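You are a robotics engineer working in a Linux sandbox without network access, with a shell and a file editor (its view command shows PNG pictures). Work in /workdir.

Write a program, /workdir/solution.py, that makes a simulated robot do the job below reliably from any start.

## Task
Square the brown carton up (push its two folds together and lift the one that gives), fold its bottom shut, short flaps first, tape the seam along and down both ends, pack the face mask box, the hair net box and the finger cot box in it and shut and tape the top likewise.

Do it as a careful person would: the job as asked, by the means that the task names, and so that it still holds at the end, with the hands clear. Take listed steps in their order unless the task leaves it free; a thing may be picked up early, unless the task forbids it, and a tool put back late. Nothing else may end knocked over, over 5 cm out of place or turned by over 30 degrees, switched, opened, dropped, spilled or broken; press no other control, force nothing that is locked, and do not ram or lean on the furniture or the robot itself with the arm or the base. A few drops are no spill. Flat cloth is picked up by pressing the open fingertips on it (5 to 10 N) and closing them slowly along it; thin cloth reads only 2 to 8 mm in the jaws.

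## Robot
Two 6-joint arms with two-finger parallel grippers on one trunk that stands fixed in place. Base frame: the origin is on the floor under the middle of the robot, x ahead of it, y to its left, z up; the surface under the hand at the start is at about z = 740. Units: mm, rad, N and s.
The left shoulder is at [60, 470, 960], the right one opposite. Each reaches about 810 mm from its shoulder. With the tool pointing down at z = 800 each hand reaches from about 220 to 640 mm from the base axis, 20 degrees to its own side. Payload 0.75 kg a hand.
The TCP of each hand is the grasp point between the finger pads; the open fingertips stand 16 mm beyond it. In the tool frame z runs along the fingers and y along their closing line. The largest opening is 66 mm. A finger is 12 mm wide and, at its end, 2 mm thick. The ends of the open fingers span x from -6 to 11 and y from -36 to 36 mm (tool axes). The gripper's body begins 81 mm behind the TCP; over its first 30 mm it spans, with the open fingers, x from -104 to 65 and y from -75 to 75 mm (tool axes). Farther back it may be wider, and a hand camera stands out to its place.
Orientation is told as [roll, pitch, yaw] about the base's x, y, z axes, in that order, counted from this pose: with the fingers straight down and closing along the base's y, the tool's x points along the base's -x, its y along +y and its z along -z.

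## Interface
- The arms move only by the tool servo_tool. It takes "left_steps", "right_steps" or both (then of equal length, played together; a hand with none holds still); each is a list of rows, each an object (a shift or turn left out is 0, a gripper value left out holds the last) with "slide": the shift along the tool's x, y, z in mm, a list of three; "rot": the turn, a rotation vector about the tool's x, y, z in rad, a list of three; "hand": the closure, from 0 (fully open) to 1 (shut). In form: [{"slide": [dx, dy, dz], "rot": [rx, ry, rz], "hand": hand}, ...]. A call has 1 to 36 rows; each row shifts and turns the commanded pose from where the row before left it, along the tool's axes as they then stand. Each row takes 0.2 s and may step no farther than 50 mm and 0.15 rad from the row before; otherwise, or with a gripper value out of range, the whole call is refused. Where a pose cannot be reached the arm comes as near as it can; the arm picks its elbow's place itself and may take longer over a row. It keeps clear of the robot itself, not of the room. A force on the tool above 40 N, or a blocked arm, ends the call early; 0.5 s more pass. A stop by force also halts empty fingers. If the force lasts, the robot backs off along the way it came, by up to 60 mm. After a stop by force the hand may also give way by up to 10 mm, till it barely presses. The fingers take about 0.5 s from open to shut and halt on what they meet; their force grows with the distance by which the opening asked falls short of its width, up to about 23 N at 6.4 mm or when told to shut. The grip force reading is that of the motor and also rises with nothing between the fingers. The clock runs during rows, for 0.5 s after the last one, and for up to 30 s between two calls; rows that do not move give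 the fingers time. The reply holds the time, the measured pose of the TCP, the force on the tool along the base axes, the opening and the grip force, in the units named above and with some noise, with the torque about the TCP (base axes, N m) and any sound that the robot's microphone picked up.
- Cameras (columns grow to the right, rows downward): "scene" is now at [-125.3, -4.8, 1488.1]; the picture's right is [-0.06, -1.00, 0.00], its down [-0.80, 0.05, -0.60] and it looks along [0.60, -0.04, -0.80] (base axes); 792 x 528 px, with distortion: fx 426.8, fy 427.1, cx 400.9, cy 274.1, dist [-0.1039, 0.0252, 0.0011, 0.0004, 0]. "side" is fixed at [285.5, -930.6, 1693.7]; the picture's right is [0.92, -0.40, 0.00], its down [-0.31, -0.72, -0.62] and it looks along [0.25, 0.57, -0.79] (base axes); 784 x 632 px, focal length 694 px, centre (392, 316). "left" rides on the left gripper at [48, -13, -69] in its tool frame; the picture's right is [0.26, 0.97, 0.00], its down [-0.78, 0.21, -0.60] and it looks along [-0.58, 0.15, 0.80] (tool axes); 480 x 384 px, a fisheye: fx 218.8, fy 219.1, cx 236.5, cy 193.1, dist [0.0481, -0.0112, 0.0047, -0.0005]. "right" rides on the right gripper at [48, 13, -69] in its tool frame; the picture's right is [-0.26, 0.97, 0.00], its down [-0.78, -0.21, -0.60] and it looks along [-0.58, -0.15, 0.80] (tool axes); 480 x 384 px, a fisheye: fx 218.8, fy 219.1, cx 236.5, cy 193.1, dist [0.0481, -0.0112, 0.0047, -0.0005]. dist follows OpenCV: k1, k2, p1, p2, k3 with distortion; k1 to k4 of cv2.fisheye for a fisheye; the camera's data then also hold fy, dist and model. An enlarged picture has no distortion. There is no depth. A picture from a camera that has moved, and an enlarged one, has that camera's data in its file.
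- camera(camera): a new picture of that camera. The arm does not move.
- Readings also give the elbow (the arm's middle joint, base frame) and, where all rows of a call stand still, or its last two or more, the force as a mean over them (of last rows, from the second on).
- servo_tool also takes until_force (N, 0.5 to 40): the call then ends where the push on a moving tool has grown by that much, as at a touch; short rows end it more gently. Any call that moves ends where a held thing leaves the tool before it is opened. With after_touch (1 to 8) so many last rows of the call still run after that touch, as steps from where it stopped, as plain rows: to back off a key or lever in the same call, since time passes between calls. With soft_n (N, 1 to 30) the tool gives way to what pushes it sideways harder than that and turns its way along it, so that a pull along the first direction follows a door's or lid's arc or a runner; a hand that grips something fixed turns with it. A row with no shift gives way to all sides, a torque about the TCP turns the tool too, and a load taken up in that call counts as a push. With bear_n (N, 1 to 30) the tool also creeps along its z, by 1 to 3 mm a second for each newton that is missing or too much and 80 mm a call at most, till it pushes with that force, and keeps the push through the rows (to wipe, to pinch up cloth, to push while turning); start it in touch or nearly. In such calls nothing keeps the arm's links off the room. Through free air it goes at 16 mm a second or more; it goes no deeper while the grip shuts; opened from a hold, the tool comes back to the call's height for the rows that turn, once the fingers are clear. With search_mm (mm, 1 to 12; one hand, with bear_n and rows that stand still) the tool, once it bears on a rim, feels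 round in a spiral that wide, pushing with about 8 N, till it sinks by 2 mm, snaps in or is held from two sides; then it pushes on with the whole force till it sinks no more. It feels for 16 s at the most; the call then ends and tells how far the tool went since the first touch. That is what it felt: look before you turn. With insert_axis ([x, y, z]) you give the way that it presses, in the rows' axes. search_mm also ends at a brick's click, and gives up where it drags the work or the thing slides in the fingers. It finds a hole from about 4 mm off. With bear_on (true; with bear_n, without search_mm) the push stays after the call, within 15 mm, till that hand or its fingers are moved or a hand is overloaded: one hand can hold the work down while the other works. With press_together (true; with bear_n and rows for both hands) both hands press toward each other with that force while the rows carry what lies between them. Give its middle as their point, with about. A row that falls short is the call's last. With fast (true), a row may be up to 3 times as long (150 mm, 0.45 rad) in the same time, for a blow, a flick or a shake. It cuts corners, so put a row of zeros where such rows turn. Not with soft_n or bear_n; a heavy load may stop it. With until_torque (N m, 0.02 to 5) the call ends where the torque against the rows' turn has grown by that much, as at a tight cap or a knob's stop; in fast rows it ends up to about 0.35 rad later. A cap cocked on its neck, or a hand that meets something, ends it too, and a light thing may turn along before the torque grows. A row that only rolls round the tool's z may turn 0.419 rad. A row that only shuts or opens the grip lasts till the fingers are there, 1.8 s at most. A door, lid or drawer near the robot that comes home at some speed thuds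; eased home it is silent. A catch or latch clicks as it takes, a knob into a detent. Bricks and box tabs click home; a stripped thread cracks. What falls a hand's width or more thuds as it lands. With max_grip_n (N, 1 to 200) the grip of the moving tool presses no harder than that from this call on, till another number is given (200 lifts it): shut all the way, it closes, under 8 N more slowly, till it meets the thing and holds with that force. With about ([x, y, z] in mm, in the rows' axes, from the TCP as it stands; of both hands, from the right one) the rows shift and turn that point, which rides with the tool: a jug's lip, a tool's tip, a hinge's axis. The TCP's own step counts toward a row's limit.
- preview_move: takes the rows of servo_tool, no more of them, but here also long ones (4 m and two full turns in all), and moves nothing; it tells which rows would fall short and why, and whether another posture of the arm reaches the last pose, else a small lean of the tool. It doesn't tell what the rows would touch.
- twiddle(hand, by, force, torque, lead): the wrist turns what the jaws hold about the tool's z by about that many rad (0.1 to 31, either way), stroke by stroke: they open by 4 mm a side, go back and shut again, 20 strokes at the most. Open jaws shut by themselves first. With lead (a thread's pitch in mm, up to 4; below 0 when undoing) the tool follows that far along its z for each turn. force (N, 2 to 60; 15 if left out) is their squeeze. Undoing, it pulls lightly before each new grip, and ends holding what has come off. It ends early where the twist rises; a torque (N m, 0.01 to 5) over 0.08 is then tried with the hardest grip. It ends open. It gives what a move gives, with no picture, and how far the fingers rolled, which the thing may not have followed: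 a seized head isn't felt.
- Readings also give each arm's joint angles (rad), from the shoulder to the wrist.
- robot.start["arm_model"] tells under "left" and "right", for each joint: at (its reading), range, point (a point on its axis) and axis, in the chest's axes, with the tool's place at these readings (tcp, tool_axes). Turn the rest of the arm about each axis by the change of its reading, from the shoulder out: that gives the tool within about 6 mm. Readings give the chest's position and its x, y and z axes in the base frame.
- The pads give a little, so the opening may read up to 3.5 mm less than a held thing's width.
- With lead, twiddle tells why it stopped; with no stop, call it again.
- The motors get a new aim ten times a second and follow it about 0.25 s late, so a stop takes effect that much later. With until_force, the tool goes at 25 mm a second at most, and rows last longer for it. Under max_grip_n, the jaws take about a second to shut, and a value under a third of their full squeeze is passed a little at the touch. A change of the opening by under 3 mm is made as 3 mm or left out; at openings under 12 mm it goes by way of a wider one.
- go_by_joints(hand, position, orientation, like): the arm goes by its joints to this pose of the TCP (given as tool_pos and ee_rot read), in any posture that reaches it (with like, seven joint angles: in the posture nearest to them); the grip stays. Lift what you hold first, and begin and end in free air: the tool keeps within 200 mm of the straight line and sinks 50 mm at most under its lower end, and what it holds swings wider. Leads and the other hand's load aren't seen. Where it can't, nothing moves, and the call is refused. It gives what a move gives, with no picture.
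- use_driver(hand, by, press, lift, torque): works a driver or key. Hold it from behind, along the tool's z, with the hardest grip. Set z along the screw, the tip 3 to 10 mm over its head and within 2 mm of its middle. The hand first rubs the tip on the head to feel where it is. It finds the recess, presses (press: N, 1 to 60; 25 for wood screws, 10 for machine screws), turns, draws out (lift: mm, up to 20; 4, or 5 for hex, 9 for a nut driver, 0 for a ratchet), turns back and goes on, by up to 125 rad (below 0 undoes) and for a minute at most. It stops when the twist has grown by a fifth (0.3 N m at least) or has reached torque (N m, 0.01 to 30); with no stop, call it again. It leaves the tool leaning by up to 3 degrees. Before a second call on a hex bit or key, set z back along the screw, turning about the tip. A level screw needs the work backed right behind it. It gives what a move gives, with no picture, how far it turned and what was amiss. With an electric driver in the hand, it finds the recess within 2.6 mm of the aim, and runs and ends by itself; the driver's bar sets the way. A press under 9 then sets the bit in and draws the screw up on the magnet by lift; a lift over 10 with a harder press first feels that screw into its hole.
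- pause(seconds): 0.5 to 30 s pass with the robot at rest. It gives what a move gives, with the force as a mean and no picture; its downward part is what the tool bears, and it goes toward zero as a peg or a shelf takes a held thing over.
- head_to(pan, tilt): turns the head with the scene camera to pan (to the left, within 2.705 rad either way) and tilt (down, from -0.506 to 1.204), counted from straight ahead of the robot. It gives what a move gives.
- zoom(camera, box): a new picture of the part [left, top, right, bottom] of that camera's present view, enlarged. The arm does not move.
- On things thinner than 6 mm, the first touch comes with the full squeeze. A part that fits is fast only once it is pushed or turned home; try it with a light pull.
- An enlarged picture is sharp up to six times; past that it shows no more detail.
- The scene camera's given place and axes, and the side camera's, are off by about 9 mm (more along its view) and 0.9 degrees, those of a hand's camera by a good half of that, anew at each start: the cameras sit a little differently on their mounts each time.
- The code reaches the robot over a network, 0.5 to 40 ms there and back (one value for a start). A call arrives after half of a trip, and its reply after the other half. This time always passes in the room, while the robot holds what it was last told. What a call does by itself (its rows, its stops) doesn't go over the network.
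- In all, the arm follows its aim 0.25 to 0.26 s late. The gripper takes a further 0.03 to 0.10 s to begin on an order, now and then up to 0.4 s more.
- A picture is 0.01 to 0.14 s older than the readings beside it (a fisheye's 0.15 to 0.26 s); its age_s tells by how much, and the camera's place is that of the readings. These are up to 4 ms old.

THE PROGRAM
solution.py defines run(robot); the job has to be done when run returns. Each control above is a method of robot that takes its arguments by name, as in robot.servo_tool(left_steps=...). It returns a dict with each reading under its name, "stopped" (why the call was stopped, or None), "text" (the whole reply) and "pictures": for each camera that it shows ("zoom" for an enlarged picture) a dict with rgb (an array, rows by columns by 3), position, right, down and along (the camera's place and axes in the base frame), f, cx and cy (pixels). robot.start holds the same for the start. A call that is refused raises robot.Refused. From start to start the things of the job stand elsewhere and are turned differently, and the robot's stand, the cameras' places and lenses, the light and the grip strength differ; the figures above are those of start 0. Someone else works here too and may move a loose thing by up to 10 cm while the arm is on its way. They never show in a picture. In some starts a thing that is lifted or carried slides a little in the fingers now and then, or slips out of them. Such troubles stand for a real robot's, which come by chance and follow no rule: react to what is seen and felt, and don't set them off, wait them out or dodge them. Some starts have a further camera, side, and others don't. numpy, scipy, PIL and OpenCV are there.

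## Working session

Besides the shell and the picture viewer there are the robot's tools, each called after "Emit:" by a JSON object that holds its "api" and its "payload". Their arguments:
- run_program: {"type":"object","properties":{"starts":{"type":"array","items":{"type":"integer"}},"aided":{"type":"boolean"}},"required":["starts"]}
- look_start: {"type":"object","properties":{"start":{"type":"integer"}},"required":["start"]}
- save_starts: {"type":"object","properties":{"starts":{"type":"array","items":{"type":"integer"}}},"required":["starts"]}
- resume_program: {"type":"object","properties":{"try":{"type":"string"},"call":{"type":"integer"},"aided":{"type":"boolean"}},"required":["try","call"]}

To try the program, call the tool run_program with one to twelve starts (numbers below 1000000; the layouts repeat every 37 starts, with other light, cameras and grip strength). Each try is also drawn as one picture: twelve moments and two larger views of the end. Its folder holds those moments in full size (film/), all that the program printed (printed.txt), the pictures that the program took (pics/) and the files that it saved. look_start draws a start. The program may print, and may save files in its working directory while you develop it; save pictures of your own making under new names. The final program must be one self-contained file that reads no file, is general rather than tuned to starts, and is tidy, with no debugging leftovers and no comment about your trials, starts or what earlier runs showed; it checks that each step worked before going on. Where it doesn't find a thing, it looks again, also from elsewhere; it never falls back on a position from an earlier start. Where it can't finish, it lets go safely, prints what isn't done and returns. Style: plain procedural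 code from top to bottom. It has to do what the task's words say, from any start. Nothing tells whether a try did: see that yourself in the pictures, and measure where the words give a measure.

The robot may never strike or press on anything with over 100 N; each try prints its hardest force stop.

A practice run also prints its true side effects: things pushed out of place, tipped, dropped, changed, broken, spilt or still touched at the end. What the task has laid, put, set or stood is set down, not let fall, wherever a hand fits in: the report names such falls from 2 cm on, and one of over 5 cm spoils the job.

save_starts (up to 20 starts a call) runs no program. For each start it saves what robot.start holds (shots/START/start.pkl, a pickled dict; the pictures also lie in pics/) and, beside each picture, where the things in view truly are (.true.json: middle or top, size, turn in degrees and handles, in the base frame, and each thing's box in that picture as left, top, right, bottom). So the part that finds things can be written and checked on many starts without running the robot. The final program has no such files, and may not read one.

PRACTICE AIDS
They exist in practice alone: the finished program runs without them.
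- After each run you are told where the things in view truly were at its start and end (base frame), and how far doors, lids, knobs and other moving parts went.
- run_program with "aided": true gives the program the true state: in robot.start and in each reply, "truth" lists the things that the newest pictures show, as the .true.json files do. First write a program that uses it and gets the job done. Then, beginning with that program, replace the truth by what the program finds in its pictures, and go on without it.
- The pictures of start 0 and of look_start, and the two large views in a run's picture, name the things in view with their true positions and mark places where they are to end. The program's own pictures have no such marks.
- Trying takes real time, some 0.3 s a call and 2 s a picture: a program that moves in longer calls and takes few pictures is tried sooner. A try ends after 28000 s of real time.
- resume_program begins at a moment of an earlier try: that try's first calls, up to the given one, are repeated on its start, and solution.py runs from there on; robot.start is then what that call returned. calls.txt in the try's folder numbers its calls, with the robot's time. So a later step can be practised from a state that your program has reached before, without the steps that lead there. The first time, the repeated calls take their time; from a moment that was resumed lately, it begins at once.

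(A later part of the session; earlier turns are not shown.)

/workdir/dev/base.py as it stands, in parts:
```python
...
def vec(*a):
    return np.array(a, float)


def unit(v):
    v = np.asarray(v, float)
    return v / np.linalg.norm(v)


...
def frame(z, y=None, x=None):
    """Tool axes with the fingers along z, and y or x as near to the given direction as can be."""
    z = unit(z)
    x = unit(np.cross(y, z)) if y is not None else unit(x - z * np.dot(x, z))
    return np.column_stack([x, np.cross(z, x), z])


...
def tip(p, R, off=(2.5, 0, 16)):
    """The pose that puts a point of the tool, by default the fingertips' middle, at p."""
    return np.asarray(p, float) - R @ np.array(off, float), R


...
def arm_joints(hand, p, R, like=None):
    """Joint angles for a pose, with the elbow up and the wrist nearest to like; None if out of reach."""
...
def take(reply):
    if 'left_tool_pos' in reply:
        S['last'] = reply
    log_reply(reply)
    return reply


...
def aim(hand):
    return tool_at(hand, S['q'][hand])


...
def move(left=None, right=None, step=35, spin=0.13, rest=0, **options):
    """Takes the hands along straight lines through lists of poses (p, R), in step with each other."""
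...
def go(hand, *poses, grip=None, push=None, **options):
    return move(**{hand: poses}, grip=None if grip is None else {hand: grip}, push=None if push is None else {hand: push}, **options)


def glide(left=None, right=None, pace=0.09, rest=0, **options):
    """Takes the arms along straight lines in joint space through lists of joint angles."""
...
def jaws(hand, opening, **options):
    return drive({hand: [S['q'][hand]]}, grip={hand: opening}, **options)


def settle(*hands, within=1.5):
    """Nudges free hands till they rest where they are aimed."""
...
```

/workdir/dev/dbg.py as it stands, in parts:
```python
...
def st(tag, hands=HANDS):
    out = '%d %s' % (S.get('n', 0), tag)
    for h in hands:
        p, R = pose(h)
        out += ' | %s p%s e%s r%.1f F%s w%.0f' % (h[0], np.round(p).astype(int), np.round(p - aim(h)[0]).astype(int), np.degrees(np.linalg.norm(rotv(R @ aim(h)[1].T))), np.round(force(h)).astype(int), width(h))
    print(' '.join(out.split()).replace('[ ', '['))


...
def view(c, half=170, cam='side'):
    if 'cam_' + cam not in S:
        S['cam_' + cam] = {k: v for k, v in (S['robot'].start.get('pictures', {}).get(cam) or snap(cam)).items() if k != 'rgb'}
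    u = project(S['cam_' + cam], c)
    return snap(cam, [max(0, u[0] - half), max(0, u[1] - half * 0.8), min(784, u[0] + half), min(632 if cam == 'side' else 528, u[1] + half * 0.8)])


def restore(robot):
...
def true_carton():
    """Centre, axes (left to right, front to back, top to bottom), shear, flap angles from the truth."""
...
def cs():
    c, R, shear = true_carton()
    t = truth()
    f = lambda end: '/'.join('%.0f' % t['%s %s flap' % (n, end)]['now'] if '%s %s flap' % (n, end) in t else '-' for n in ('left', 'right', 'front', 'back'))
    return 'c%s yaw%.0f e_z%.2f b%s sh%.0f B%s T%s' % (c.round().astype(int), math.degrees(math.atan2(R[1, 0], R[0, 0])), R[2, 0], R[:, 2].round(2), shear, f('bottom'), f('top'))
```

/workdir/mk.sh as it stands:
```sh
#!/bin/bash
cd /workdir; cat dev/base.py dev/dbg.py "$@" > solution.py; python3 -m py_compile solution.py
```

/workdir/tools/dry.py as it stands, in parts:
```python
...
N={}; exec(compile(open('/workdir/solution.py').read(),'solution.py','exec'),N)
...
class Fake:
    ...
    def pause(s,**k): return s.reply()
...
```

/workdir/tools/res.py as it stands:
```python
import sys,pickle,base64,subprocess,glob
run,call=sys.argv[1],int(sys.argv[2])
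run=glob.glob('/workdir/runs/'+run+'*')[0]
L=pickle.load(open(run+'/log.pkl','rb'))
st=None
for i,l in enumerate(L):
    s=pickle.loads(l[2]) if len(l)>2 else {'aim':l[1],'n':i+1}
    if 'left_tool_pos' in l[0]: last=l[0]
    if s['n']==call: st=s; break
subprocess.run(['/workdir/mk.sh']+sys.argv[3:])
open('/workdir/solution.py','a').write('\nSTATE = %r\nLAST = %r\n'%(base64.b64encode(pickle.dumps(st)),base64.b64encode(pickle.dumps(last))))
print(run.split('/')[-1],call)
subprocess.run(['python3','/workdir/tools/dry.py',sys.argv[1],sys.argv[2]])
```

Emit:
{"api": "resume_program", "payload": {"try": "038_start11", "call": 65, "aided": true}}

```text
start 11: the program ran to its end; ended at 132 s after 19 calls; force stops 0; side effects: none; picture: runs/039_start11/film.png
truly, at the start (base frame, mm): brown carton middle [353.0, -135.0, 742.0], turned -90.0 degrees; face mask box middle [528.0, 151.0, 765.0], turned -90.0 degrees; brown carton inside top [308.0, -135.0, 828.0], turned -90.0 degrees; hair net box middle [440.0, 151.0, 763.0], turned -90.0 degrees; finger cot box middle [354.0, 151.0, 761.0], turned -90.0 degrees; order tray middle [440.0, 151.0, 745.0], turned -90.0 degrees; brown carton back wall middle [353.0, -305.0, 752.0], turned to 178.0 degrees (shut 90.0, open 0.0); brown carton left wall middle [353.0, -100.0, 749.0], turned to 2.0 degrees (shut 90.0, open 0.0); brown carton back top flap middle [447.0, -305.0, 752.0], turned to 0.0 degrees (shut 90.0, open 0.0); brown carton back bottom flap middle [259.0, -305.0, 752.0], turned to 0.0 degrees (shut 90.0, open 0.0); brown carton right wall middle [353.0, -340.0, 745.0], turned to 2.0 degrees (shut 90.0, open 0.0); brown carton front top flap middle [447.0, -135.0, 742.0],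 turned to 0.0 degrees (shut 90.0, open 0.0); brown carton front bottom flap middle [259.0, -135.0, 742.0], turned to 0.0 degrees (shut 90.0, open 0.0); brown carton left top flap middle [443.0, -100.0, 749.0], turned to 0.0 degrees (shut 90.0, open 0.0); brown carton left bottom flap middle [263.0, -100.0, 749.0], turned to 0.0 degrees (shut 90.0, open 0.0); brown carton right top flap middle [443.0, -340.0, 745.0], turned to -0.0 degrees (shut 90.0, open 0.0)
truly, at the end (base frame, mm): brown carton middle [277.0, -155.0, 876.0], turned -87.0 degrees; face mask box middle [528.0, 151.0, 765.0], turned -90.0 degrees; brown carton inside top [363.0, -150.0, 921.0], turned -87.0 degrees; hair net box middle [440.0, 151.0, 763.0], turned -90.0 degrees; finger cot box middle [354.0, 151.0, 761.0], turned -90.0 degrees; brown carton right wall middle [370.0, -281.0, 876.0], turned to 83.9 degrees (shut 90.0, open 0.0); brown carton left wall middle [357.0, -37.0, 876.0], turned to 83.9 degrees (shut 90.0, open 0.0); brown carton right bottom flap middle [370.0, -281.0, 966.0], turned to -0.0 degrees (shut 90.0, open 0.0); brown carton left top flap middle [357.0, -37.0, 787.0], turned to 0.0 degrees (shut 90.0, open 0.0); brown carton right top flap middle [370.0, -281.0, 787.0], turned to -0.0 degrees (shut 90.0, open 0.0); brown carton left bottom flap middle [355.0, -66.0, 955.0], turned to 42.0 degrees (shut 90.0, open 0.0); order tray middle [440.0, 151.0, 745.0], turned -90.0 degrees; brown carton back wall middle [450.0, -163.0, 876.0], turned to 96.1 degrees (shut 90.0, open 0.0); red tape gun middle [373.0, -550.0, 769.0], turned 0.0 degrees; brown carton back bottom flap middle [450.0, -163.0, 970.0], turned to 0.1 degrees (shut 90.0, open 0.0); brown carton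 back top flap middle [450.0, -163.0, 783.0], turned to 0.2 degrees (shut 90.0, open 0.0)
truly, parts that move: brown carton back wall turns from 90 (shut) to 0 (open) degrees: 178 at the start, 88.5 to 178 on the way, 96.1 at the end; brown carton left wall turns from 90 (shut) to 0 (open) degrees: 2 at the start, 2 to 91.5 on the way, 83.9 at the end; brown carton back top flap turns from 90 (shut) to 0 (open) degrees: 0 at the start, 0 to 0.2 on the way, 0.2 at the end; brown carton back bottom flap turns from 90 (shut) to 0 (open) degrees: 0 at the start, 0 to 0.1 on the way, 0.1 at the end; brown carton right wall turns from 90 (shut) to 0 (open) degrees: 2 at the start, 2 to 91.5 on the way, 83.9 at the end; brown carton front top flap turns from 90 (shut) to 0 (open) degrees: 0 at the start, 0 to 0.8 on the way, 0.7 at the end; brown carton front bottom flap turns from 90 (shut) to 0 (open) degrees: 0 at the start, -2.6 to 0 on the way, -2.6 at the end; brown carton left top flap turns from 90 (shut) to 0 (open) degrees: 0 at the start, 0 to 0 on the way, 0 at the end
[ 0.53  0.58  1.64 -1.34 -1.28 -0.68] [-0.37  0.15  2.41 -1.74 -1.68 -1.  ]
73 near c[384 -162 829] yaw-100 e_z0.00 b[-0.99 0.17 0.01] sh85 B42/-0/-2/0 T0/-0/1/0 | l p[405 -25 870] e[1 1 3] r0.1 F[-5 6 3] w60 | r p[358 -304 866] e[1 -2 -1] r0.2 F[0 -2 -2] w60
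74 pinch c[383 -166 829] yaw-99 e_z0.00 b[-0.99 0.16 0.01] sh90 B42/-0/-1/0 T0/-0/1/0 | l p[403 -28 869] e[0 -1 2] r0.2 F[-4 12 3] w60 | r p[358 -302 866] e[1 1 -1] r0.2 F[-1 -7 -1] w60
75 up c[381 -165 873] yaw-99 e_z0.05 b[-0.99 0.16 0.01] sh87 B42/-0/-1/0 T0/-0/1/0 | l p[401 -28 908] e[-3 -1 -9] r0.6 F[7 2 -5] w60 | r p[356 -301 917] e[0 1 0] r0.3 F[2 -6 -3] w60
r30 c[ 364 -162  920] yaw-99 e_z0.05 b[-0.85  0.16  0.5 ] sh86 B42/-0/-1/0 T0/-0/1/0
r60 c[ 349 -160  934] yaw-98 e_z0.05 b[-0.48  0.11  0.87] sh86 B42/-0/-1/0 T0/-0/1/0
r90 c[ 345 -160  930] yaw-98 e_z-0.00 b[-0.01 -0.    1.  ] sh87 B42/-0/-1/0 T0/-0/1/0
80 low c[361 -161 884] yaw-88 e_z0.00 b[-0.01 0. 1. ] sh87 B42/-0/-1/0 T0/-0/1/0 | l p[396 -23 887] e[-4 -3 2] r1.1 F[-5 11 3] w60 | r p[401 -301 887] e[1 -1 1] r0.3 F[-2 -8 2] w60
free c[ 363 -159  876] yaw-87 e_z0.00 b[0. 0. 1.] sh84 B42/-0/-/0 T0/-0/-/0
wait c[ 363 -159  876] yaw-87 e_z0.00 b[0. 0. 1.] sh84 B42/-0/-/0 T0/-0/-/0
```

```bash
cd /workdir
cat >> dev/dbg.py <<'E'


cos, sin = lambda d: math.cos(math.radians(d)), lambda d: math.sin(math.radians(d))


def easy(h, pose):
    return min((arm_joints(h, *pose, vec(0, 0, 0, 0, k * 9, 0)) for k in (1, -1)), key=lambda q: abs(q[3]) + abs(q[5]))
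E
cat > dev/e17.py <<'E'

def test(robot):
    restore(robot)
    c, C, th = true_carton()
    e = unit(C[:, 0] * vec(1, 1, 0)); a = np.cross(Z, e)
    pl, Rl = aim('left'); pr, Rr = aim('right')
    move([(pl - e * 100 + Z * 150, Rl)], [(pr + Z * 200, Rr)])
    for k in (1, -1):
        c, C, th = true_carton()
        H = c + e * 121.75 * k + Z * 47
        def on(phi, off=3, r=62, up=0):
            g = np.interp(phi, (0, 90), (20, 0)) if k > 0 else 0
            d, n = Z * cos(phi) - k * e * sin(phi), k * e * cos(phi) + Z * sin(phi)
            return tip(H + d * r + n * off + Z * up, frame(-k * e * sin(g) - Z * cos(g), x=-e))
        f0 = 0 if k > 0 else 35
        if k > 0:
            glide(right=[easy('right', on(0, 30, up=90))], grip={'right': 0})
        else:
            go('right', on(f0, 20, up=100))
        go('right', on(f0, 20))
        for top, wait in ((90, 0), (90, 25), (115, 0), (135, 0), (135, 25)) if k > 0 else ((135, 0),):
            go('right', *[on(f) for f in np.linspace(f0, top, 8)], step=15, rest=2); st('f%d %s' % (top, cs()), ['right'])
            if wait:
                take(robot.pause(seconds=wait))
            f0 = 20
            go('right', *[on(f, 6) for f in np.linspace(top, f0, 7)[1:]], step=20, rest=2); print('free', cs())
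        go('right', on(20, 6, up=80))
    view(c + Z * 47, 150)
E
python3 tools/res.py 039 83 dev/e17.py; tail -3 runs/039_start11/calls.txt
```

```text
FAILED the right hand cannot reach [ 358.  -59. 1102.]
dry ok 16 calls 40 s
039_start11 83
82 128.6 s servo_tool
83 132.1 s pause
84 132.1 s zoom
```

```bash
cd /workdir; python3 - <<'E'
s=open('dev/e17.py').read()
s=s.replace("(20, 0)) if k > 0 else 0","(20, 0) if k > 0 else (45, 22))")
s=s.replace("        f0 = 0 if k > 0 else 35\n","        f0 = 0 if k > 0 else 35\n        h = 'right' if k > 0 else 'left'\n")
s=s.replace("x=-e))","x=-e if k > 0 else -Z - e))")
s=s.replace("            go('right', on(f0, 20, up=100))","            go('right', (aim('right')[0] + e * 150, aim('right')[1])); glide([easy('left', on(f0, 40, up=60))], grip={'left': 0})")
s=s.replace("go('right', on(f0, 20))","go(h, on(f0, 20))").replace("go('right', *","go(h, *").replace("['right'])","[h])").replace("go('right', on(20, 6, up=80))","go(h, on(20, 6, up=70))")
open('dev/e17.py','w').write(s)
E
python3 tools/res.py 039 83 dev/e17.py
```

```text
dry ok 23 calls 55 s
039_start11 83
```

Emit:
{"api": "resume_program", "payload": {"try": "039_start11", "call": 83, "aided": true}}

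```text
start 11: the program ran to its end; ended at 239 s after 23 calls; force stops 0; side effects: none; picture: runs/040_start11/film.png
truly, at the start (base frame, mm): brown carton middle [353.0, -135.0, 742.0], turned -90.0 degrees; face mask box middle [528.0, 151.0, 765.0], turned -90.0 degrees; brown carton inside top [308.0, -135.0, 828.0], turned -90.0 degrees; hair net box middle [440.0, 151.0, 763.0], turned -90.0 degrees; finger cot box middle [354.0, 151.0, 761.0], turned -90.0 degrees; order tray middle [440.0, 151.0, 745.0], turned -90.0 degrees; brown carton back wall middle [353.0, -305.0, 752.0], turned to 178.0 degrees (shut 90.0, open 0.0); brown carton left wall middle [353.0, -100.0, 749.0], turned to 2.0 degrees (shut 90.0, open 0.0); brown carton back top flap middle [447.0, -305.0, 752.0], turned to 0.0 degrees (shut 90.0, open 0.0); brown carton back bottom flap middle [259.0, -305.0, 752.0], turned to 0.0 degrees (shut 90.0, open 0.0); brown carton right wall middle [353.0, -340.0, 745.0], turned to 2.0 degrees (shut 90.0, open 0.0); brown carton front top flap middle [447.0, -135.0, 742.0], turned to 0.0 degrees (shut 90.0, open 0.0); brown carton front bottom flap middle [259.0, -135.0, 742.0], turned to 0.0 degrees (shut 90.0, open 0.0); brown carton left top flap middle [443.0, -100.0, 749.0], turned to 0.0 degrees (shut 90.0, open 0.0); brown carton left bottom flap middle [263.0, -100.0, 749.0], turned to 0.0 degrees (shut 90.0, open 0.0); brown carton right top flap middle [443.0, -340.0, 745.0], turned to -0.0 degrees (shut 90.0, open 0.0)
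truly, at the end (base frame, mm): brown carton middle [275.0, -85.0, 876.0], turned -85.0 degrees; face mask box middle [528.0, 151.0, 765.0], turned -90.0 degrees; brown carton inside top [362.0, -77.0, 921.0], turned -85.0 degrees; hair net box middle [440.0, 151.0, 763.0], turned -90.0 degrees; finger cot box middle [354.0, 151.0, 761.0], turned -90.0 degrees; brown carton left bottom flap middle [352.0, 4.0, 949.0], turned to 53.9 degrees (shut 90.0, open 0.0); brown carton back bottom flap middle [449.0, -80.0, 970.0], turned to 0.7 degrees (shut 90.0, open 0.0); brown carton front bottom flap middle [274.0, -85.0, 970.0], turned to -1.6 degrees (shut 90.0, open 0.0); brown carton left wall middle [351.0, 39.0, 876.0], turned to 86.1 degrees (shut 90.0, open 0.0); brown carton back wall middle [449.0, -80.0, 876.0], turned to 93.9 degrees (shut 90.0, open 0.0); brown carton right bottom flap middle [373.0, -204.0, 966.0], turned to -0.1 degrees (shut 90.0, open 0.0); brown carton left top flap middle [351.0, 39.0, 787.0], turned to 0.0 degrees (shut 90.0, open 0.0); brown carton right wall middle [374.0, -204.0, 876.0], turned to 86.1 degrees (shut 90.0, open 0.0); brown carton back top flap middle [449.0, -80.0, 783.0], turned to 0.7 degrees (shut 90.0, open 0.0); brown carton front top flap middle [276.0, -85.0, 783.0], turned to 1.1 degrees (shut 90.0, open 0.0); red tape gun middle [373.0, -550.0, 769.0], turned 0.0 degrees
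truly, parts that move: brown carton back wall turns from 90 (shut) to 0 (open) degrees: 178 at the start, 90.3 to 178 on the way, 93.9 at the end; brown carton left wall turns from 90 (shut) to 0 (open) degrees: 2 at the start, 2 to 89.7 on the way, 86.1 at the end; brown carton back top flap turns from 90 (shut) to 0 (open) degrees: 0 at the start, 0 to 3.2 on the way, 0.7 at the end; brown carton back bottom flap turns from 90 (shut) to 0 (open) degrees: 0 at the start, 0 to 2.9 on the way, 0.7 at the end; brown carton right wall turns from 90 (shut) to 0 (open) degrees: 2 at the start, 2 to 89.7 on the way, 86.1 at the end; brown carton front top flap turns from 90 (shut) to 0 (open) degrees: 0 at the start, -1.9 to 1.1 on the way, 1.1 at the end; brown carton front bottom flap turns from 90 (shut) to 0 (open) degrees: 0 at the start, -3.3 to 0 on the way, -1.6 at the end; brown carton left top flap turns from 90 (shut) to 0 (open) degrees: 0 at the start, 0 to 0 on the way, 0 at the end
87 f90 c[365 -74 876] yaw-82 e_z-0.00 b[0. 0. 1.] sh84 B42/2/-3/0 T0/-0/1/0 | r p[368 -223 943] e[1 -2 1] r0.2 F[-4 -4 0] w0
free c[365 -73 876] yaw-82 e_z-0.00 b[-0. -0.  1.] sh84 B42/2/-3/0 T0/-0/-/0
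89 f90 c[365 -73 876] yaw-82 e_z-0.00 b[0. 0. 1.] sh84 B42/2/-3/0 T0/-0/1/0 | r p[367 -222 943] e[0 -1 1] r0.3 F[-3 -3 -1] w0
free c[365 -72 876] yaw-82 e_z0.00 b[0. 0. 1.] sh84 B42/2/-3/0 T0/-0/1/-
92 f115 c[366 -72 876] yaw-82 e_z-0.00 b[0. 0. 1.] sh84 B42/2/-3/0 T0/-0/0/1 | r p[370 -220 925] e[3 6 10] r1.9 F[2 2 12] w0
free c[365 -73 876] yaw-82 e_z-0.00 b[0. 0. 1.] sh84 B42/1/-3/0 T0/-0/1/-
94 f135 c[368 -74 879] yaw-82 e_z-0.02 b[0. -0.02 1. ] sh84 B42/2/-3/0 T0/-0/-1/2 | r p[376 -223 922] e[9 14 24] r4.5 F[2 4 27] w0
free c[365 -72 876] yaw-82 e_z0.00 b[0. 0. 1.] sh83 B42/-0/-3/0 T0/-0/1/-
96 f135 c[369 -74 879] yaw-82 e_z-0.02 b[-0. -0.02 1. ] sh83 B42/-1/-3/0 T0/-0/-2/3 | r p[376 -225 922] e[8 12 24] r4.4 F[2 2 28] w0
free c[366 -72 876] yaw-83 e_z-0.00 b[-0. -0.  1.] sh83 B41/-0/-3/0 T0/-0/-/1
103 f135 c[365 -81 878] yaw-85 e_z0.01 b[-0. 0.01 1. ] sh88 B85/-0/-2/3 T0/-0/0/2 | l p[370 -9 950] e[8 -16 53] r7.8 F[4 -7 26] w0
free c[362 -82 876] yaw-85 e_z-0.00 b[ 0. -0.  1.] sh86 B54/-0/-2/1 T0/-/1/1
```

```bash
cd /workdir
cat > dev/e17.py <<'E'

def test(robot):
    restore(robot)
    c, C, th = true_carton()
    e = unit(C[:, 0] * vec(1, 1, 0)); a = np.cross(Z, e)
    pl, Rl = aim('left'); pr, Rr = aim('right')
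    move([(pl - e * 100 + Z * 150, Rl)], [(pr + Z * 200, Rr)])
    def on(k, phi, off=3, r=60, up=0):
        H = c + e * 121.75 * k + Z * 47
        g = np.interp(phi, (0, 90, 135), (45, 30, 18))
        d, n = Z * cos(phi) - k * e * sin(phi), k * e * cos(phi) + Z * sin(phi)
        return tip(H + d * r + n * off + Z * up, frame(-k * e * sin(g) - Z * cos(g), x=k * e))
    glide([easy('left', on(-1, 20, 30, up=50))], [easy('right', on(1, 0, 30, up=50))], grip={'right': 0, 'left': 0})
    move([on(-1, 30, 10), on(-1, 42)], [on(1, 0, 15), on(1, 0)], step=15)
    move([on(-1, f) for f in (44, 47, 50)], [on(1, f) for f in (15, 30, 45)], step=15); st('start ' + cs())
    for top, wait in ((90, 0), (90, 25), (115, 0), (135, 0), (135, 25)):
        c = true_carton()[0]
        move(*[[on(k, f) for f in np.linspace(45, top, 7)] for k in (-1, 1)], step=15, rest=2); st('f%d %s' % (top, cs()))
        if wait:
            take(robot.pause(seconds=wait))
        move(*[[on(k, f, 6) for f in np.linspace(top, 35, 7)[1:]] for k in (-1, 1)], step=20, rest=2); print('free', cs())
    take(robot.pause(seconds=20)); print('wait', cs())
    view(c + Z * 47, 150)
E
python3 tools/res.py 039 83 dev/e17.py
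```

```text
dry ok 19 calls 38 s
039_start11 83
```

Emit:
{"api": "resume_program", "payload": {"try": "039_start11", "call": 83, "aided": true}}

```text
start 11: the program ran to its end; ended at 184 s after 11 calls; force stops 1, the hardest at 40 N; side effects: carton left bottom is still touched; carton right bottom is still touched; picture: runs/041_start11/film.png
truly, at the start (base frame, mm): brown carton middle [353.0, -135.0, 742.0], turned -90.0 degrees; face mask box middle [528.0, 151.0, 765.0], turned -90.0 degrees; brown carton inside top [308.0, -135.0, 828.0], turned -90.0 degrees; hair net box middle [440.0, 151.0, 763.0], turned -90.0 degrees; finger cot box middle [354.0, 151.0, 761.0], turned -90.0 degrees; order tray middle [440.0, 151.0, 745.0], turned -90.0 degrees; brown carton back wall middle [353.0, -305.0, 752.0], turned to 178.0 degrees (shut 90.0, open 0.0); brown carton left wall middle [353.0, -100.0, 749.0], turned to 2.0 degrees (shut 90.0, open 0.0); brown carton back top flap middle [447.0, -305.0, 752.0], turned to 0.0 degrees (shut 90.0, open 0.0); brown carton back bottom flap middle [259.0, -305.0, 752.0], turned to 0.0 degrees (shut 90.0, open 0.0); brown carton right wall middle [353.0, -340.0, 745.0], turned to 2.0 degrees (shut 90.0, open 0.0); brown carton front top flap middle [447.0, -135.0, 742.0], turned to 0.0 degrees (shut 90.0, open 0.0); brown carton front bottom flap middle [259.0, -135.0, 742.0], turned to 0.0 degrees (shut 90.0, open 0.0); brown carton left top flap middle [443.0, -100.0, 749.0], turned to 0.0 degrees (shut 90.0, open 0.0); brown carton left bottom flap middle [263.0, -100.0, 749.0], turned to 0.0 degrees (shut 90.0, open 0.0); brown carton right top flap middle [443.0, -340.0,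 745.0], turned to -0.0 degrees (shut 90.0, open 0.0)
truly, at the end (base frame, mm): brown carton middle [343.0, -137.0, 876.0], turned -77.0 degrees; face mask box middle [528.0, 151.0, 765.0], turned -90.0 degrees; brown carton inside top [428.0, -117.0, 921.0], turned -77.0 degrees; hair net box middle [440.0, 151.0, 763.0], turned -90.0 degrees; finger cot box middle [354.0, 151.0, 761.0], turned -90.0 degrees; brown carton right bottom flap middle [449.0, -200.0, 938.0], turned to 69.3 degrees (shut 90.0, open 0.0); brown carton left bottom flap middle [409.0, -44.0, 931.0], turned to 78.7 degrees (shut 90.0, open 0.0); brown carton right wall middle [457.0, -240.0, 876.0], turned to 87.2 degrees (shut 90.0, open 0.0); brown carton left wall middle [401.0, -2.0, 876.0], turned to 87.2 degrees (shut 90.0, open 0.0); brown carton back bottom flap middle [516.0, -105.0, 970.0], turned to -1.5 degrees (shut 90.0, open 0.0); brown carton front bottom flap middle [341.0, -138.0, 970.0], turned to -3.5 degrees (shut 90.0, open 0.0); brown carton back wall middle [514.0, -105.0, 876.0], turned to 92.8 degrees (shut 90.0, open 0.0); brown carton right top flap middle [456.0, -240.0, 786.0], turned to -0.0 degrees (shut 90.0, open 0.0); brown carton left top flap middle [401.0, -2.0, 786.0], turned to 0.0 degrees (shut 90.0, open 0.0); brown carton back top flap middle [508.0, -106.0, 782.0], turned to 7.7 degrees (shut 90.0, open 0.0); brown carton front top flap middle [342.0, -137.0, 783.0], turned to -2.1 degrees (shut 90.0, open 0.0)
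truly, parts that move: brown carton back wall turns from 90 (shut) to 0 (open) degrees: 178 at the start, 92.8 to 178 on the way, 92.8 at the end; brown carton left wall turns from 90 (shut) to 0 (open) degrees: 2 at the start, 2 to 87.2 on the way, 87.2 at the end; brown carton back top flap turns from 90 (shut) to 0 (open) degrees: 0 at the start, 0 to 11.9 on the way, 7.7 at the end; brown carton back bottom flap turns from 90 (shut) to 0 (open) degrees: 0 at the start, -13.4 to 0.1 on the way, -1.5 at the end; brown carton right wall turns from 90 (shut) to 0 (open) degrees: 2 at the start, 2 to 87.2 on the way, 87.2 at the end; brown carton front top flap turns from 90 (shut) to 0 (open) degrees: 0 at the start, -4.2 to 1.3 on the way, -2.1 at the end; brown carton front bottom flap turns from 90 (shut) to 0 (open) degrees: 0 at the start, -14.5 to 0 on the way, -3.5 at the end; brown carton left top flap turns from 90 (shut) to 0 (open) degrees: 0 at the start, 0 to 0 on the way, 0 at the end
88 start c[385 -154 876] yaw-79 e_z-0.00 b[0. 0. 1.] sh77 B45/27/-11/-5 T0/-0/-0/3 | l p[364 -70 985] e[5 4 7] r0.6 F[-5 13 2] w0 | r p[375 -260 984] e[6 -12 2] r1.5 F[-5 -9 2] w0
89 f90 c[417 -147 876] yaw-81 e_z0.00 b[0.01 0. 1. ] sh80 B62/60/-14/-13 T0/-0/-4/12 | l p[404 -76 969] e[23 11 27] r3.5 F[-4 14 12] w0 | r p[403 -231 963] e[14 -10 22] r3.8 F[-4 -10 21] w0
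free c[ 400 -140  876] yaw-78 e_z-0.00 b[0. 0. 1.] sh84 B49/30/-3/-2 T0/-0/1/0
91 f90 c[415 -130 876] yaw-78 e_z0.00 b[0. 0. 1.] sh87 B75/74/-5/-4 T0/-0/-2/5 | l p[409 -68 961] e[13 4 20] r2.4 F[-5 10 7] w0 | r p[408 -210 956] e[4 -3 14] r1.8 F[-4 -7 15] w0
free c[ 411 -126  876] yaw-77 e_z-0.00 b[0. 0. 1.] sh85 B50/43/-2/-1 T0/-0/0/1
STOP 94 stopped in row 10 (right hand): the force on the tool passed its limit at 40 N (the readings are from after the stop); the commanded pose is now the measured one
FAILED stopped
```

View /workdir/runs/041_start11/film.png

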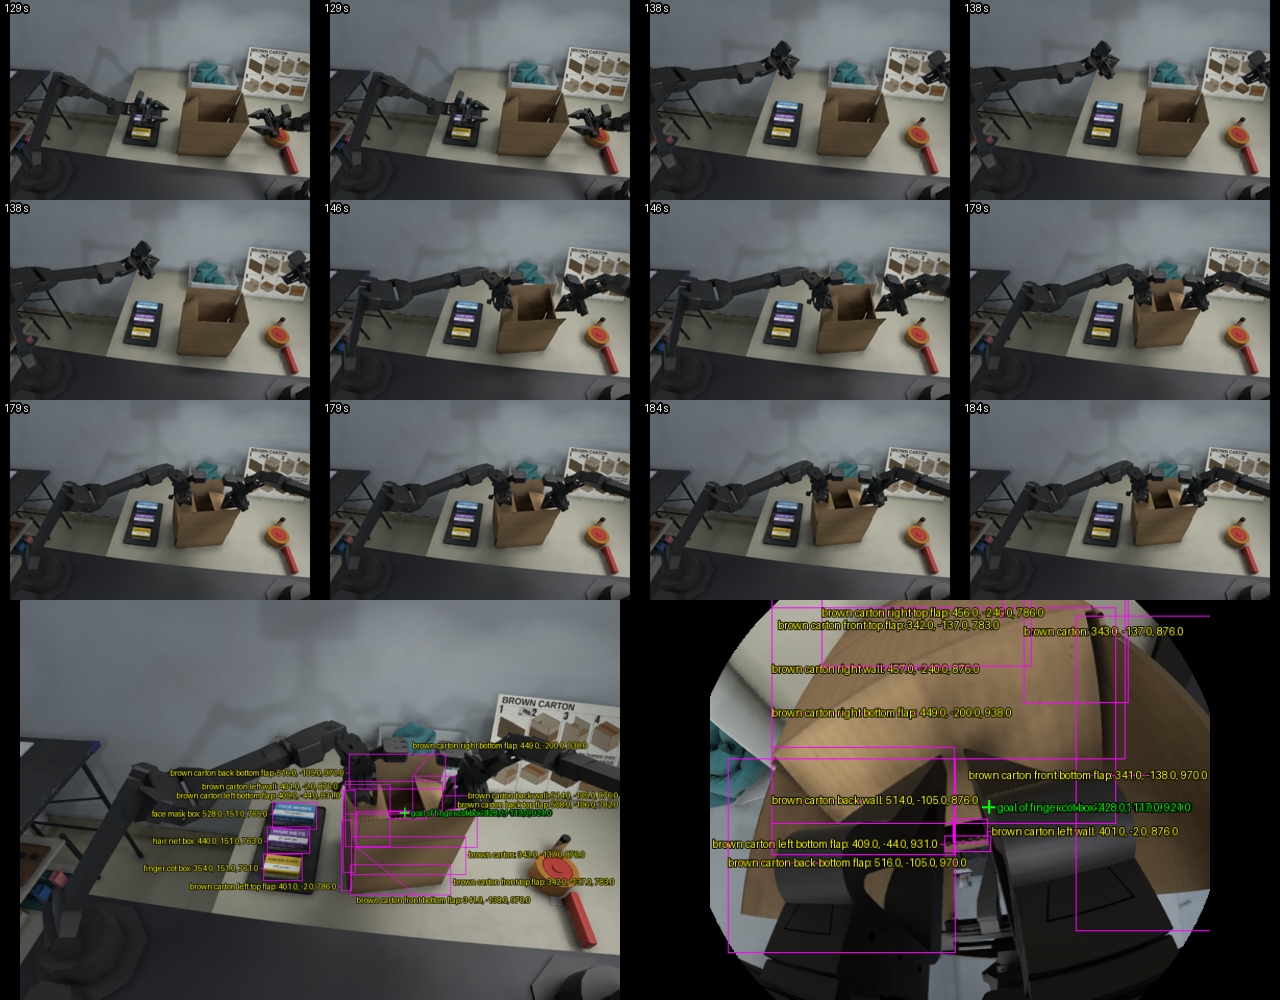

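```bash
cd /workdir
cat > dev/e17.py <<'E'

def test(robot):
    restore(robot)
    c, C, th = true_carton()
    e = unit(C[:, 0] * vec(1, 1, 0)); a = np.cross(Z, e)
    pl, Rl = aim('left'); pr, Rr = aim('right')
    move([(pl - e * 100 + Z * 150, Rl)], [(pr + Z * 200, Rr)])
    F = c - (e * cos(th) + a * sin(th)) * 85 - a * 1.75
    RL = frame(e * cos(50) - Z * sin(50), x=-Z)
    g = lambda back: tip(F - e * 35 + Z * 112 - RL[:, 2] * back - a * 2.5, RL)
    def on(phi, off=5, r=60, up=0):
        H = F + a * 86.75 + e * 121.75 + Z * 47
        g = np.interp(phi, (0, 90, 135), (35, 15, 5))
        d, n = Z * cos(phi) - e * sin(phi), e * cos(phi) + Z * sin(phi)
        return tip(H + d * r + n * off + Z * up, frame(-e * sin(g) - Z * cos(g), x=e))
    glide([easy('left', g(70))], [easy('right', on(0, 40, up=50))], grip={'right': 60, 'left': 30})
    go('left', g(30)); settle('left'); go('left', g(0), step=10, rest=1); jaws('left', 0); st('grip ' + cs(), ['left'])
    go('right', on(0, 20)); f0 = 0
    for top, wait in ((60, 0), (90, 0), (90, 25), (115, 0), (135, 0), (135, 25)):
        go('right', *[on(f) for f in np.linspace(f0, top, 7)], step=12, rest=2); st('f%d %s' % (top, cs()[cs().index('sh'):]), ['right'])
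        if wait:
            take(robot.pause(seconds=wait))
        f0 = 20
        go('right', *[on(f, 8) for f in np.linspace(top, f0, 7)[1:]], step=20, rest=2); print('free', cs())
    take(robot.pause(seconds=20)); print('wait', cs())
    view(c + Z * 47, 150)
E
python3 tools/res.py 039 83 dev/e17.py
```

```text
dry ok 24 calls 50 s
039_start11 83
```

Emit:
{"api": "resume_program", "payload": {"try": "039_start11", "call": 83, "aided": true}}

```text
start 11: the program ran to its end; ended at 255 s after 24 calls; force stops 0; side effects: carton front bottom is still touched; picture: runs/042_start11/film.png
truly, at the start (base frame, mm): brown carton middle [353.0, -135.0, 742.0], turned -90.0 degrees; face mask box middle [528.0, 151.0, 765.0], turned -90.0 degrees; brown carton inside top [308.0, -135.0, 828.0], turned -90.0 degrees; hair net box middle [440.0, 151.0, 763.0], turned -90.0 degrees; finger cot box middle [354.0, 151.0, 761.0], turned -90.0 degrees; order tray middle [440.0, 151.0, 745.0], turned -90.0 degrees; brown carton back wall middle [353.0, -305.0, 752.0], turned to 178.0 degrees (shut 90.0, open 0.0); brown carton left wall middle [353.0, -100.0, 749.0], turned to 2.0 degrees (shut 90.0, open 0.0); brown carton back top flap middle [447.0, -305.0, 752.0], turned to 0.0 degrees (shut 90.0, open 0.0); brown carton back bottom flap middle [259.0, -305.0, 752.0], turned to 0.0 degrees (shut 90.0, open 0.0); brown carton right wall middle [353.0, -340.0, 745.0], turned to 2.0 degrees (shut 90.0, open 0.0); brown carton front top flap middle [447.0, -135.0, 742.0], turned to 0.0 degrees (shut 90.0, open 0.0); brown carton front bottom flap middle [259.0, -135.0, 742.0], turned to 0.0 degrees (shut 90.0, open 0.0); brown carton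 left top flap middle [443.0, -100.0, 749.0], turned to 0.0 degrees (shut 90.0, open 0.0); brown carton left bottom flap middle [263.0, -100.0, 749.0], turned to 0.0 degrees (shut 90.0, open 0.0); brown carton right top flap middle [443.0, -340.0, 745.0], turned to -0.0 degrees (shut 90.0, open 0.0)
truly, at the end (base frame, mm): brown carton middle [279.0, -157.0, 876.0], turned -87.0 degrees; face mask box middle [528.0, 151.0, 765.0], turned -90.0 degrees; brown carton inside top [366.0, -152.0, 921.0], turned -87.0 degrees; hair net box middle [440.0, 151.0, 763.0], turned -90.0 degrees; finger cot box middle [354.0, 151.0, 761.0], turned -90.0 degrees; brown carton front bottom flap middle [279.0, -157.0, 970.0], turned to -0.1 degrees (shut 90.0, open 0.0); brown carton right bottom flap middle [373.0, -244.0, 896.0], turned to 128.8 degrees (shut 90.0, open 0.0); brown carton left bottom flap middle [359.0, -64.0, 955.0], turned to 41.9 degrees (shut 90.0, open 0.0); brown carton right wall middle [373.0, -278.0, 876.0], turned to 87.1 degrees (shut 90.0, open 0.0); brown carton back bottom flap middle [454.0, -155.0, 970.0], turned to -1.4 degrees (shut 90.0, open 0.0); brown carton left wall middle [359.0, -35.0, 876.0], turned to 87.1 degrees (shut 90.0, open 0.0); brown carton back wall middle [453.0, -156.0, 876.0], turned to 92.9 degrees (shut 90.0, open 0.0); brown carton right top flap middle [373.0, -278.0, 787.0], turned to -0.0 degrees (shut 90.0, open 0.0); brown carton front top flap middle [280.0, -157.0, 783.0], turned to 0.5 degrees (shut 90.0, open 0.0); brown carton left top flap middle [359.0, -35.0, 787.0], turned to 0.0 degrees (shut 90.0, open 0.0); brown carton back top flap middle [452.0, -156.0, 783.0], turned to 0.9 degrees (shut 90.0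, open 0.0)
truly, parts that move: brown carton back wall turns from 90 (shut) to 0 (open) degrees: 178 at the start, 90.2 to 178 on the way, 92.9 at the end; brown carton left wall turns from 90 (shut) to 0 (open) degrees: 2 at the start, 2 to 89.8 on the way, 87.1 at the end; brown carton back top flap turns from 90 (shut) to 0 (open) degrees: 0 at the start, 0 to 1 on the way, 0.9 at the end; brown carton back bottom flap turns from 90 (shut) to 0 (open) degrees: 0 at the start, -1.7 to 0.1 on the way, -1.4 at the end; brown carton right wall turns from 90 (shut) to 0 (open) degrees: 2 at the start, 2 to 89.8 on the way, 87.1 at the end; brown carton front top flap turns from 90 (shut) to 0 (open) degrees: 0 at the start, -0.1 to 0.7 on the way, 0.5 at the end; brown carton front bottom flap turns from 90 (shut) to 0 (open) degrees: 0 at the start, -2.6 to 0 on the way, -0.1 at the end; brown carton left top flap turns from 90 (shut) to 0 (open) degrees: 0 at the start, 0 to 0 on the way, 0 at the end
90 grip c[366 -159 877] yaw-87 e_z0.00 b[0. 0. 1.] sh84 B42/-0/-2/0 T0/-0/1/0 | l p[274 -112 1006] e[2 -1 4] r0.8 F[-2 4 0] w3
92 f60 sh90 B42/53/-0/0 T0/-0/1/0 | r p[371 -232 975] e[4 -7 2] r0.7 F[-2 -7 2] w60
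free c[ 367 -154  876] yaw-86 e_z-0.00 b[ 0. -0.  1.] sh86 B42/25/-0/0 T0/-0/1/0
94 f90 sh88 B42/84/-0/-2 T0/-0/0/0 | r p[369 -217 948] e[3 -4 4] r0.5 F[-4 -5 4] w60
free c[ 367 -154  876] yaw-86 e_z-0.00 b[0. 0. 1.] sh86 B42/42/-0/-2 T0/-0/0/0
96 f90 sh88 B42/84/-0/-2 T0/-0/0/1 | r p[369 -216 948] e[2 -2 4] r0.5 F[-5 -5 4] w60
free c[ 368 -154  876] yaw-86 e_z-0.00 b[0. 0. 1.] sh87 B42/60/-0/-2 T0/-0/-0/1
99 f115 sh88 B42/112/-0/-2 T0/-0/-0/1 | r p[368 -217 922] e[1 -2 3] r0.4 F[-3 -2 4] w60
free c[ 367 -154  876] yaw-86 e_z-0.00 b[0. 0. 1.] sh87 B42/70/-0/-2 T0/-0/0/1
101 f135 sh87 B42/128/-0/-2 T0/-0/0/1 | r p[368 -222 907] e[1 2 6] r0.9 F[1 1 6] w60
free c[ 366 -155  876] yaw-86 e_z-0.00 b[0. 0. 1.] sh88 B42/86/-0/-2 T0/-0/0/1
103 f135 sh87 B42/129/-0/-2 T0/-0/0/1 | r p[369 -222 905] e[2 3 5] r0.9 F[0 1 7] w60
free c[ 366 -157  876] yaw-87 e_z-0.00 b[0. 0. 1.] sh87 B42/130/-0/-2 T0/-0/0/1
wait c[ 366 -157  876] yaw-87 e_z-0.00 b[0. 0. 1.] sh87 B42/129/-0/-1 T0/-0/0/1
```

```bash
cd /workdir
tail -3 runs/042_start11/calls.txt
cat > dev/e18.py <<'E'

def short(): 
    s = cs()
    return s[:s.index('e_z')] + s[s.index('sh'):]


def test(robot):
    restore(robot)
    c, C, th = true_carton()
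    e = unit(C[:, 0] * vec(1, 1, 0)); a = np.cross(Z, e)
    B = c + (e * cos(th) + a * sin(th)) * 85 + a * 1.75
    RR = frame(-e * cos(50) - Z * sin(50), x=-Z)
    g = lambda back: tip(B + e * 70 + Z * 112 - RR[:, 2] * back, RR)
    def on(phi, off=5, r=60, up=0):
        H = c - e * 121.75 + Z * 47
        g = np.interp(phi, (0, 90, 135), (40, 28, 24))
        d, n = Z * cos(phi) + e * sin(phi), -e * cos(phi) + Z * sin(phi)
        return tip(H + d * r + n * off + Z * up, frame(e * sin(g) - Z * cos(g), x=-e))
    go('right', (aim('right')[0] + e * 40 + Z * 40, aim('right')[1]), g(70), g(30), grip=30); settle('right'); go('right', g(0), step=10, rest=1); jaws('right', 0); st('grip ' + short(), ['right'])
    jaws('left', 40); p, R = aim('left'); go('left', (p - R[:, 2] * 80, R)); go('left', on(30, 30, up=40), on(30, 8), grip=60)
    go('left', *[on(f) for f in np.linspace(40, 112, 7)], step=12, rest=2); st('f ' + short(), ['left'])
    take(robot.pause(seconds=20))
    go('left', *[on(f, 8) for f in np.linspace(112, 40, 5)[1:]], on(20, 30, up=30), step=20, rest=2); print('free', short())
    jaws('right', 40); go('right', g(80))
    c, C, th = true_carton()
    def long(k, phi, off=5, r=62, up=0):
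        H = c + a * 86.75 * k + Z * 51
        d, n = Z * cos(phi) - a * k * sin(phi), a * k * cos(phi) + Z * sin(phi)
        az = np.interp(phi, (0, 90), (35, 15))
        return tip(H + d * r + n * off + Z * up, frame(-k * (e * cos(az) + a * sin(az)) * cos(45) - Z * sin(45), x=-Z))
    move([long(-1, 0, 30, up=70), long(-1, 0, 20)], [long(1, 0, 30, up=70), long(1, 0, 20)], grip={'left': 0, 'right': 0}); settle('left', 'right')
    f0 = 0
    for wait in (0, 30, 60, 120):
        move(*[[long(k, f) for f in np.linspace(f0, 90, 10)] for k in (-1, 1)], step=10, rest=1)
        move(*[[long(k, 90)] for k in (-1, 1)], rest=2, push={'left': -Z * 5, 'right': -Z * 5}); st('shut ' + short())
        if not wait: view(c + Z * 47, 150)
        for i in range(wait // 30):
            take(robot.pause(seconds=30))
        f0 = 35
        move(*[[long(k, f) for f in np.linspace(90, f0, 5)] for k in (-1, 1)], step=20, rest=2, push={'left': Z * 0, 'right': Z * 0}); print('free', wait, short())
    take(robot.pause(seconds=30)); print('wait', short())
    view(c + Z * 47, 150)
E
python3 tools/res.py 042 106 dev/e18.py
```

```text
105 234.0 s servo_tool
106 254.5 s pause
107 254.5 s zoom
FAILED the right hand cannot reach [ 488. -157. 1072.]
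dry ok 12 calls 16 s
042_start11 106
```

```bash
cd /workdir; sed -i 's/az = np.interp(phi, (0, 90), (35, 15))/az, pitch = np.interp(phi, (0, 90), (32, 15)), np.interp(phi, (0, 90), (30, 45))/; s/\* cos(45) - Z \* sin(45), x=-Z))/* cos(pitch) - Z * sin(pitch), x=-Z))/; s/up=70/up=50/g' dev/e18.py; python3 tools/res.py 042 106 dev/e18.py
```

```text
dry ok 37 calls 45 s
042_start11 106
```

Emit:
{"api": "resume_program", "payload": {"try": "042_start11", "call": 106, "aided": true}}

```text
start 11: the program ran to its end; ended at 300 s after 15 calls; force stops 0; side effects: carton back bottom is still touched; carton front bottom is still touched; picture: runs/043_start11/film.png
truly, at the start (base frame, mm): brown carton middle [353.0, -135.0, 742.0], turned -90.0 degrees; face mask box middle [528.0, 151.0, 765.0], turned -90.0 degrees; brown carton inside top [308.0, -135.0, 828.0], turned -90.0 degrees; hair net box middle [440.0, 151.0, 763.0], turned -90.0 degrees; finger cot box middle [354.0, 151.0, 761.0], turned -90.0 degrees; order tray middle [440.0, 151.0, 745.0], turned -90.0 degrees; brown carton back wall middle [353.0, -305.0, 752.0], turned to 178.0 degrees (shut 90.0, open 0.0); brown carton left wall middle [353.0, -100.0, 749.0], turned to 2.0 degrees (shut 90.0, open 0.0); brown carton back top flap middle [447.0, -305.0, 752.0], turned to 0.0 degrees (shut 90.0, open 0.0); brown carton back bottom flap middle [259.0, -305.0, 752.0], turned to 0.0 degrees (shut 90.0, open 0.0); brown carton right wall middle [353.0, -340.0, 745.0], turned to 2.0 degrees (shut 90.0, open 0.0); brown carton front top flap middle [447.0, -135.0, 742.0], turned to 0.0 degrees (shut 90.0, open 0.0); brown carton front bottom flap middle [259.0,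 -135.0, 742.0], turned to 0.0 degrees (shut 90.0, open 0.0); brown carton left top flap middle [443.0, -100.0, 749.0], turned to 0.0 degrees (shut 90.0, open 0.0); brown carton left bottom flap middle [263.0, -100.0, 749.0], turned to 0.0 degrees (shut 90.0, open 0.0); brown carton right top flap middle [443.0, -340.0, 745.0], turned to -0.0 degrees (shut 90.0, open 0.0)
truly, at the end (base frame, mm): brown carton middle [258.0, -177.0, 876.0], turned -90.0 degrees; face mask box middle [528.0, 151.0, 765.0], turned -90.0 degrees; hair net box middle [440.0, 151.0, 763.0], turned -90.0 degrees; finger cot box middle [354.0, 151.0, 761.0], turned -90.0 degrees; brown carton front bottom flap middle [263.0, -177.0, 970.0], turned to 7.6 degrees (shut 90.0, open 0.0); brown carton back bottom flap middle [424.0, -178.0, 970.0], turned to 9.1 degrees (shut 90.0, open 0.0); brown carton back wall middle [431.0, -178.0, 877.0], turned to 90.4 degrees (shut 90.0, open 0.0); brown carton right bottom flap middle [345.0, -257.0, 932.0], turned to 79.1 degrees (shut 90.0, open 0.0); brown carton left bottom flap middle [344.0, -97.0, 935.0], turned to 74.4 degrees (shut 90.0, open 0.0); brown carton right wall middle [345.0, -299.0, 877.0], turned to 89.6 degrees (shut 90.0, open 0.0); brown carton left wall middle [344.0, -56.0, 877.0], turned to 89.6 degrees (shut 90.0, open 0.0); brown carton front top flap middle [261.0, -177.0, 783.0], turned to 3.2 degrees (shut 90.0, open 0.0); brown carton back top flap middle [433.0, -178.0, 783.0], turned to -0.9 degrees (shut 90.0, open 0.0); brown carton right top flap middle [345.0, -299.0, 787.0], turned to -0.0 degrees (shut 90.0, open 0.0); brown carton left top flap middle [345.0, -56.0, 787.0], turned to 0.0 degrees (shut 90.0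, open 0.0); order tray middle [440.0, 151.0, 745.0], turned -90.0 degrees
truly, parts that move: brown carton back wall turns from 90 (shut) to 0 (open) degrees: 178 at the start, 90.2 to 178 on the way, 90.4 at the end; brown carton left wall turns from 90 (shut) to 0 (open) degrees: 2 at the start, 2 to 89.8 on the way, 89.6 at the end; brown carton back top flap turns from 90 (shut) to 0 (open) degrees: 0 at the start, -0.9 to 1.6 on the way, -0.9 at the end; brown carton back bottom flap turns from 90 (shut) to 0 (open) degrees: 0 at the start, -1.7 to 9.1 on the way, 9.1 at the end; brown carton right wall turns from 90 (shut) to 0 (open) degrees: 2 at the start, 2 to 89.8 on the way, 89.6 at the end; brown carton front top flap turns from 90 (shut) to 0 (open) degrees: 0 at the start, -0.1 to 3.2 on the way, 3.2 at the end; brown carton front bottom flap turns from 90 (shut) to 0 (open) degrees: 0 at the start, -2.6 to 7.6 on the way, 7.6 at the end; brown carton left top flap turns from 90 (shut) to 0 (open) degrees: 0 at the start, 0 to 0 on the way, 0 at the end
110 grip c[366 -156 876] yaw-87 sh87 B42/127/-0/-2 T0/-0/0/1 | r p[459 -235 1003] e[1 -1 1] r0.2 F[-1 -2 4] w3
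114 f c[367 -157 876] yaw-87 sh88 B103/79/-0/-1 T0/-0/0/2 | l p[364 -90 933] e[2 -3 12] r1.5 F[-2 4 5] w60
free c[ 367 -157  876] yaw-87 sh88 B75/79/-0/-1 T0/-0/0/2
STOP 121 stopped in row 20 (left hand): the arm was blocked (hand on something outside); the commanded pose is now the measured one
FAILED stopped
```

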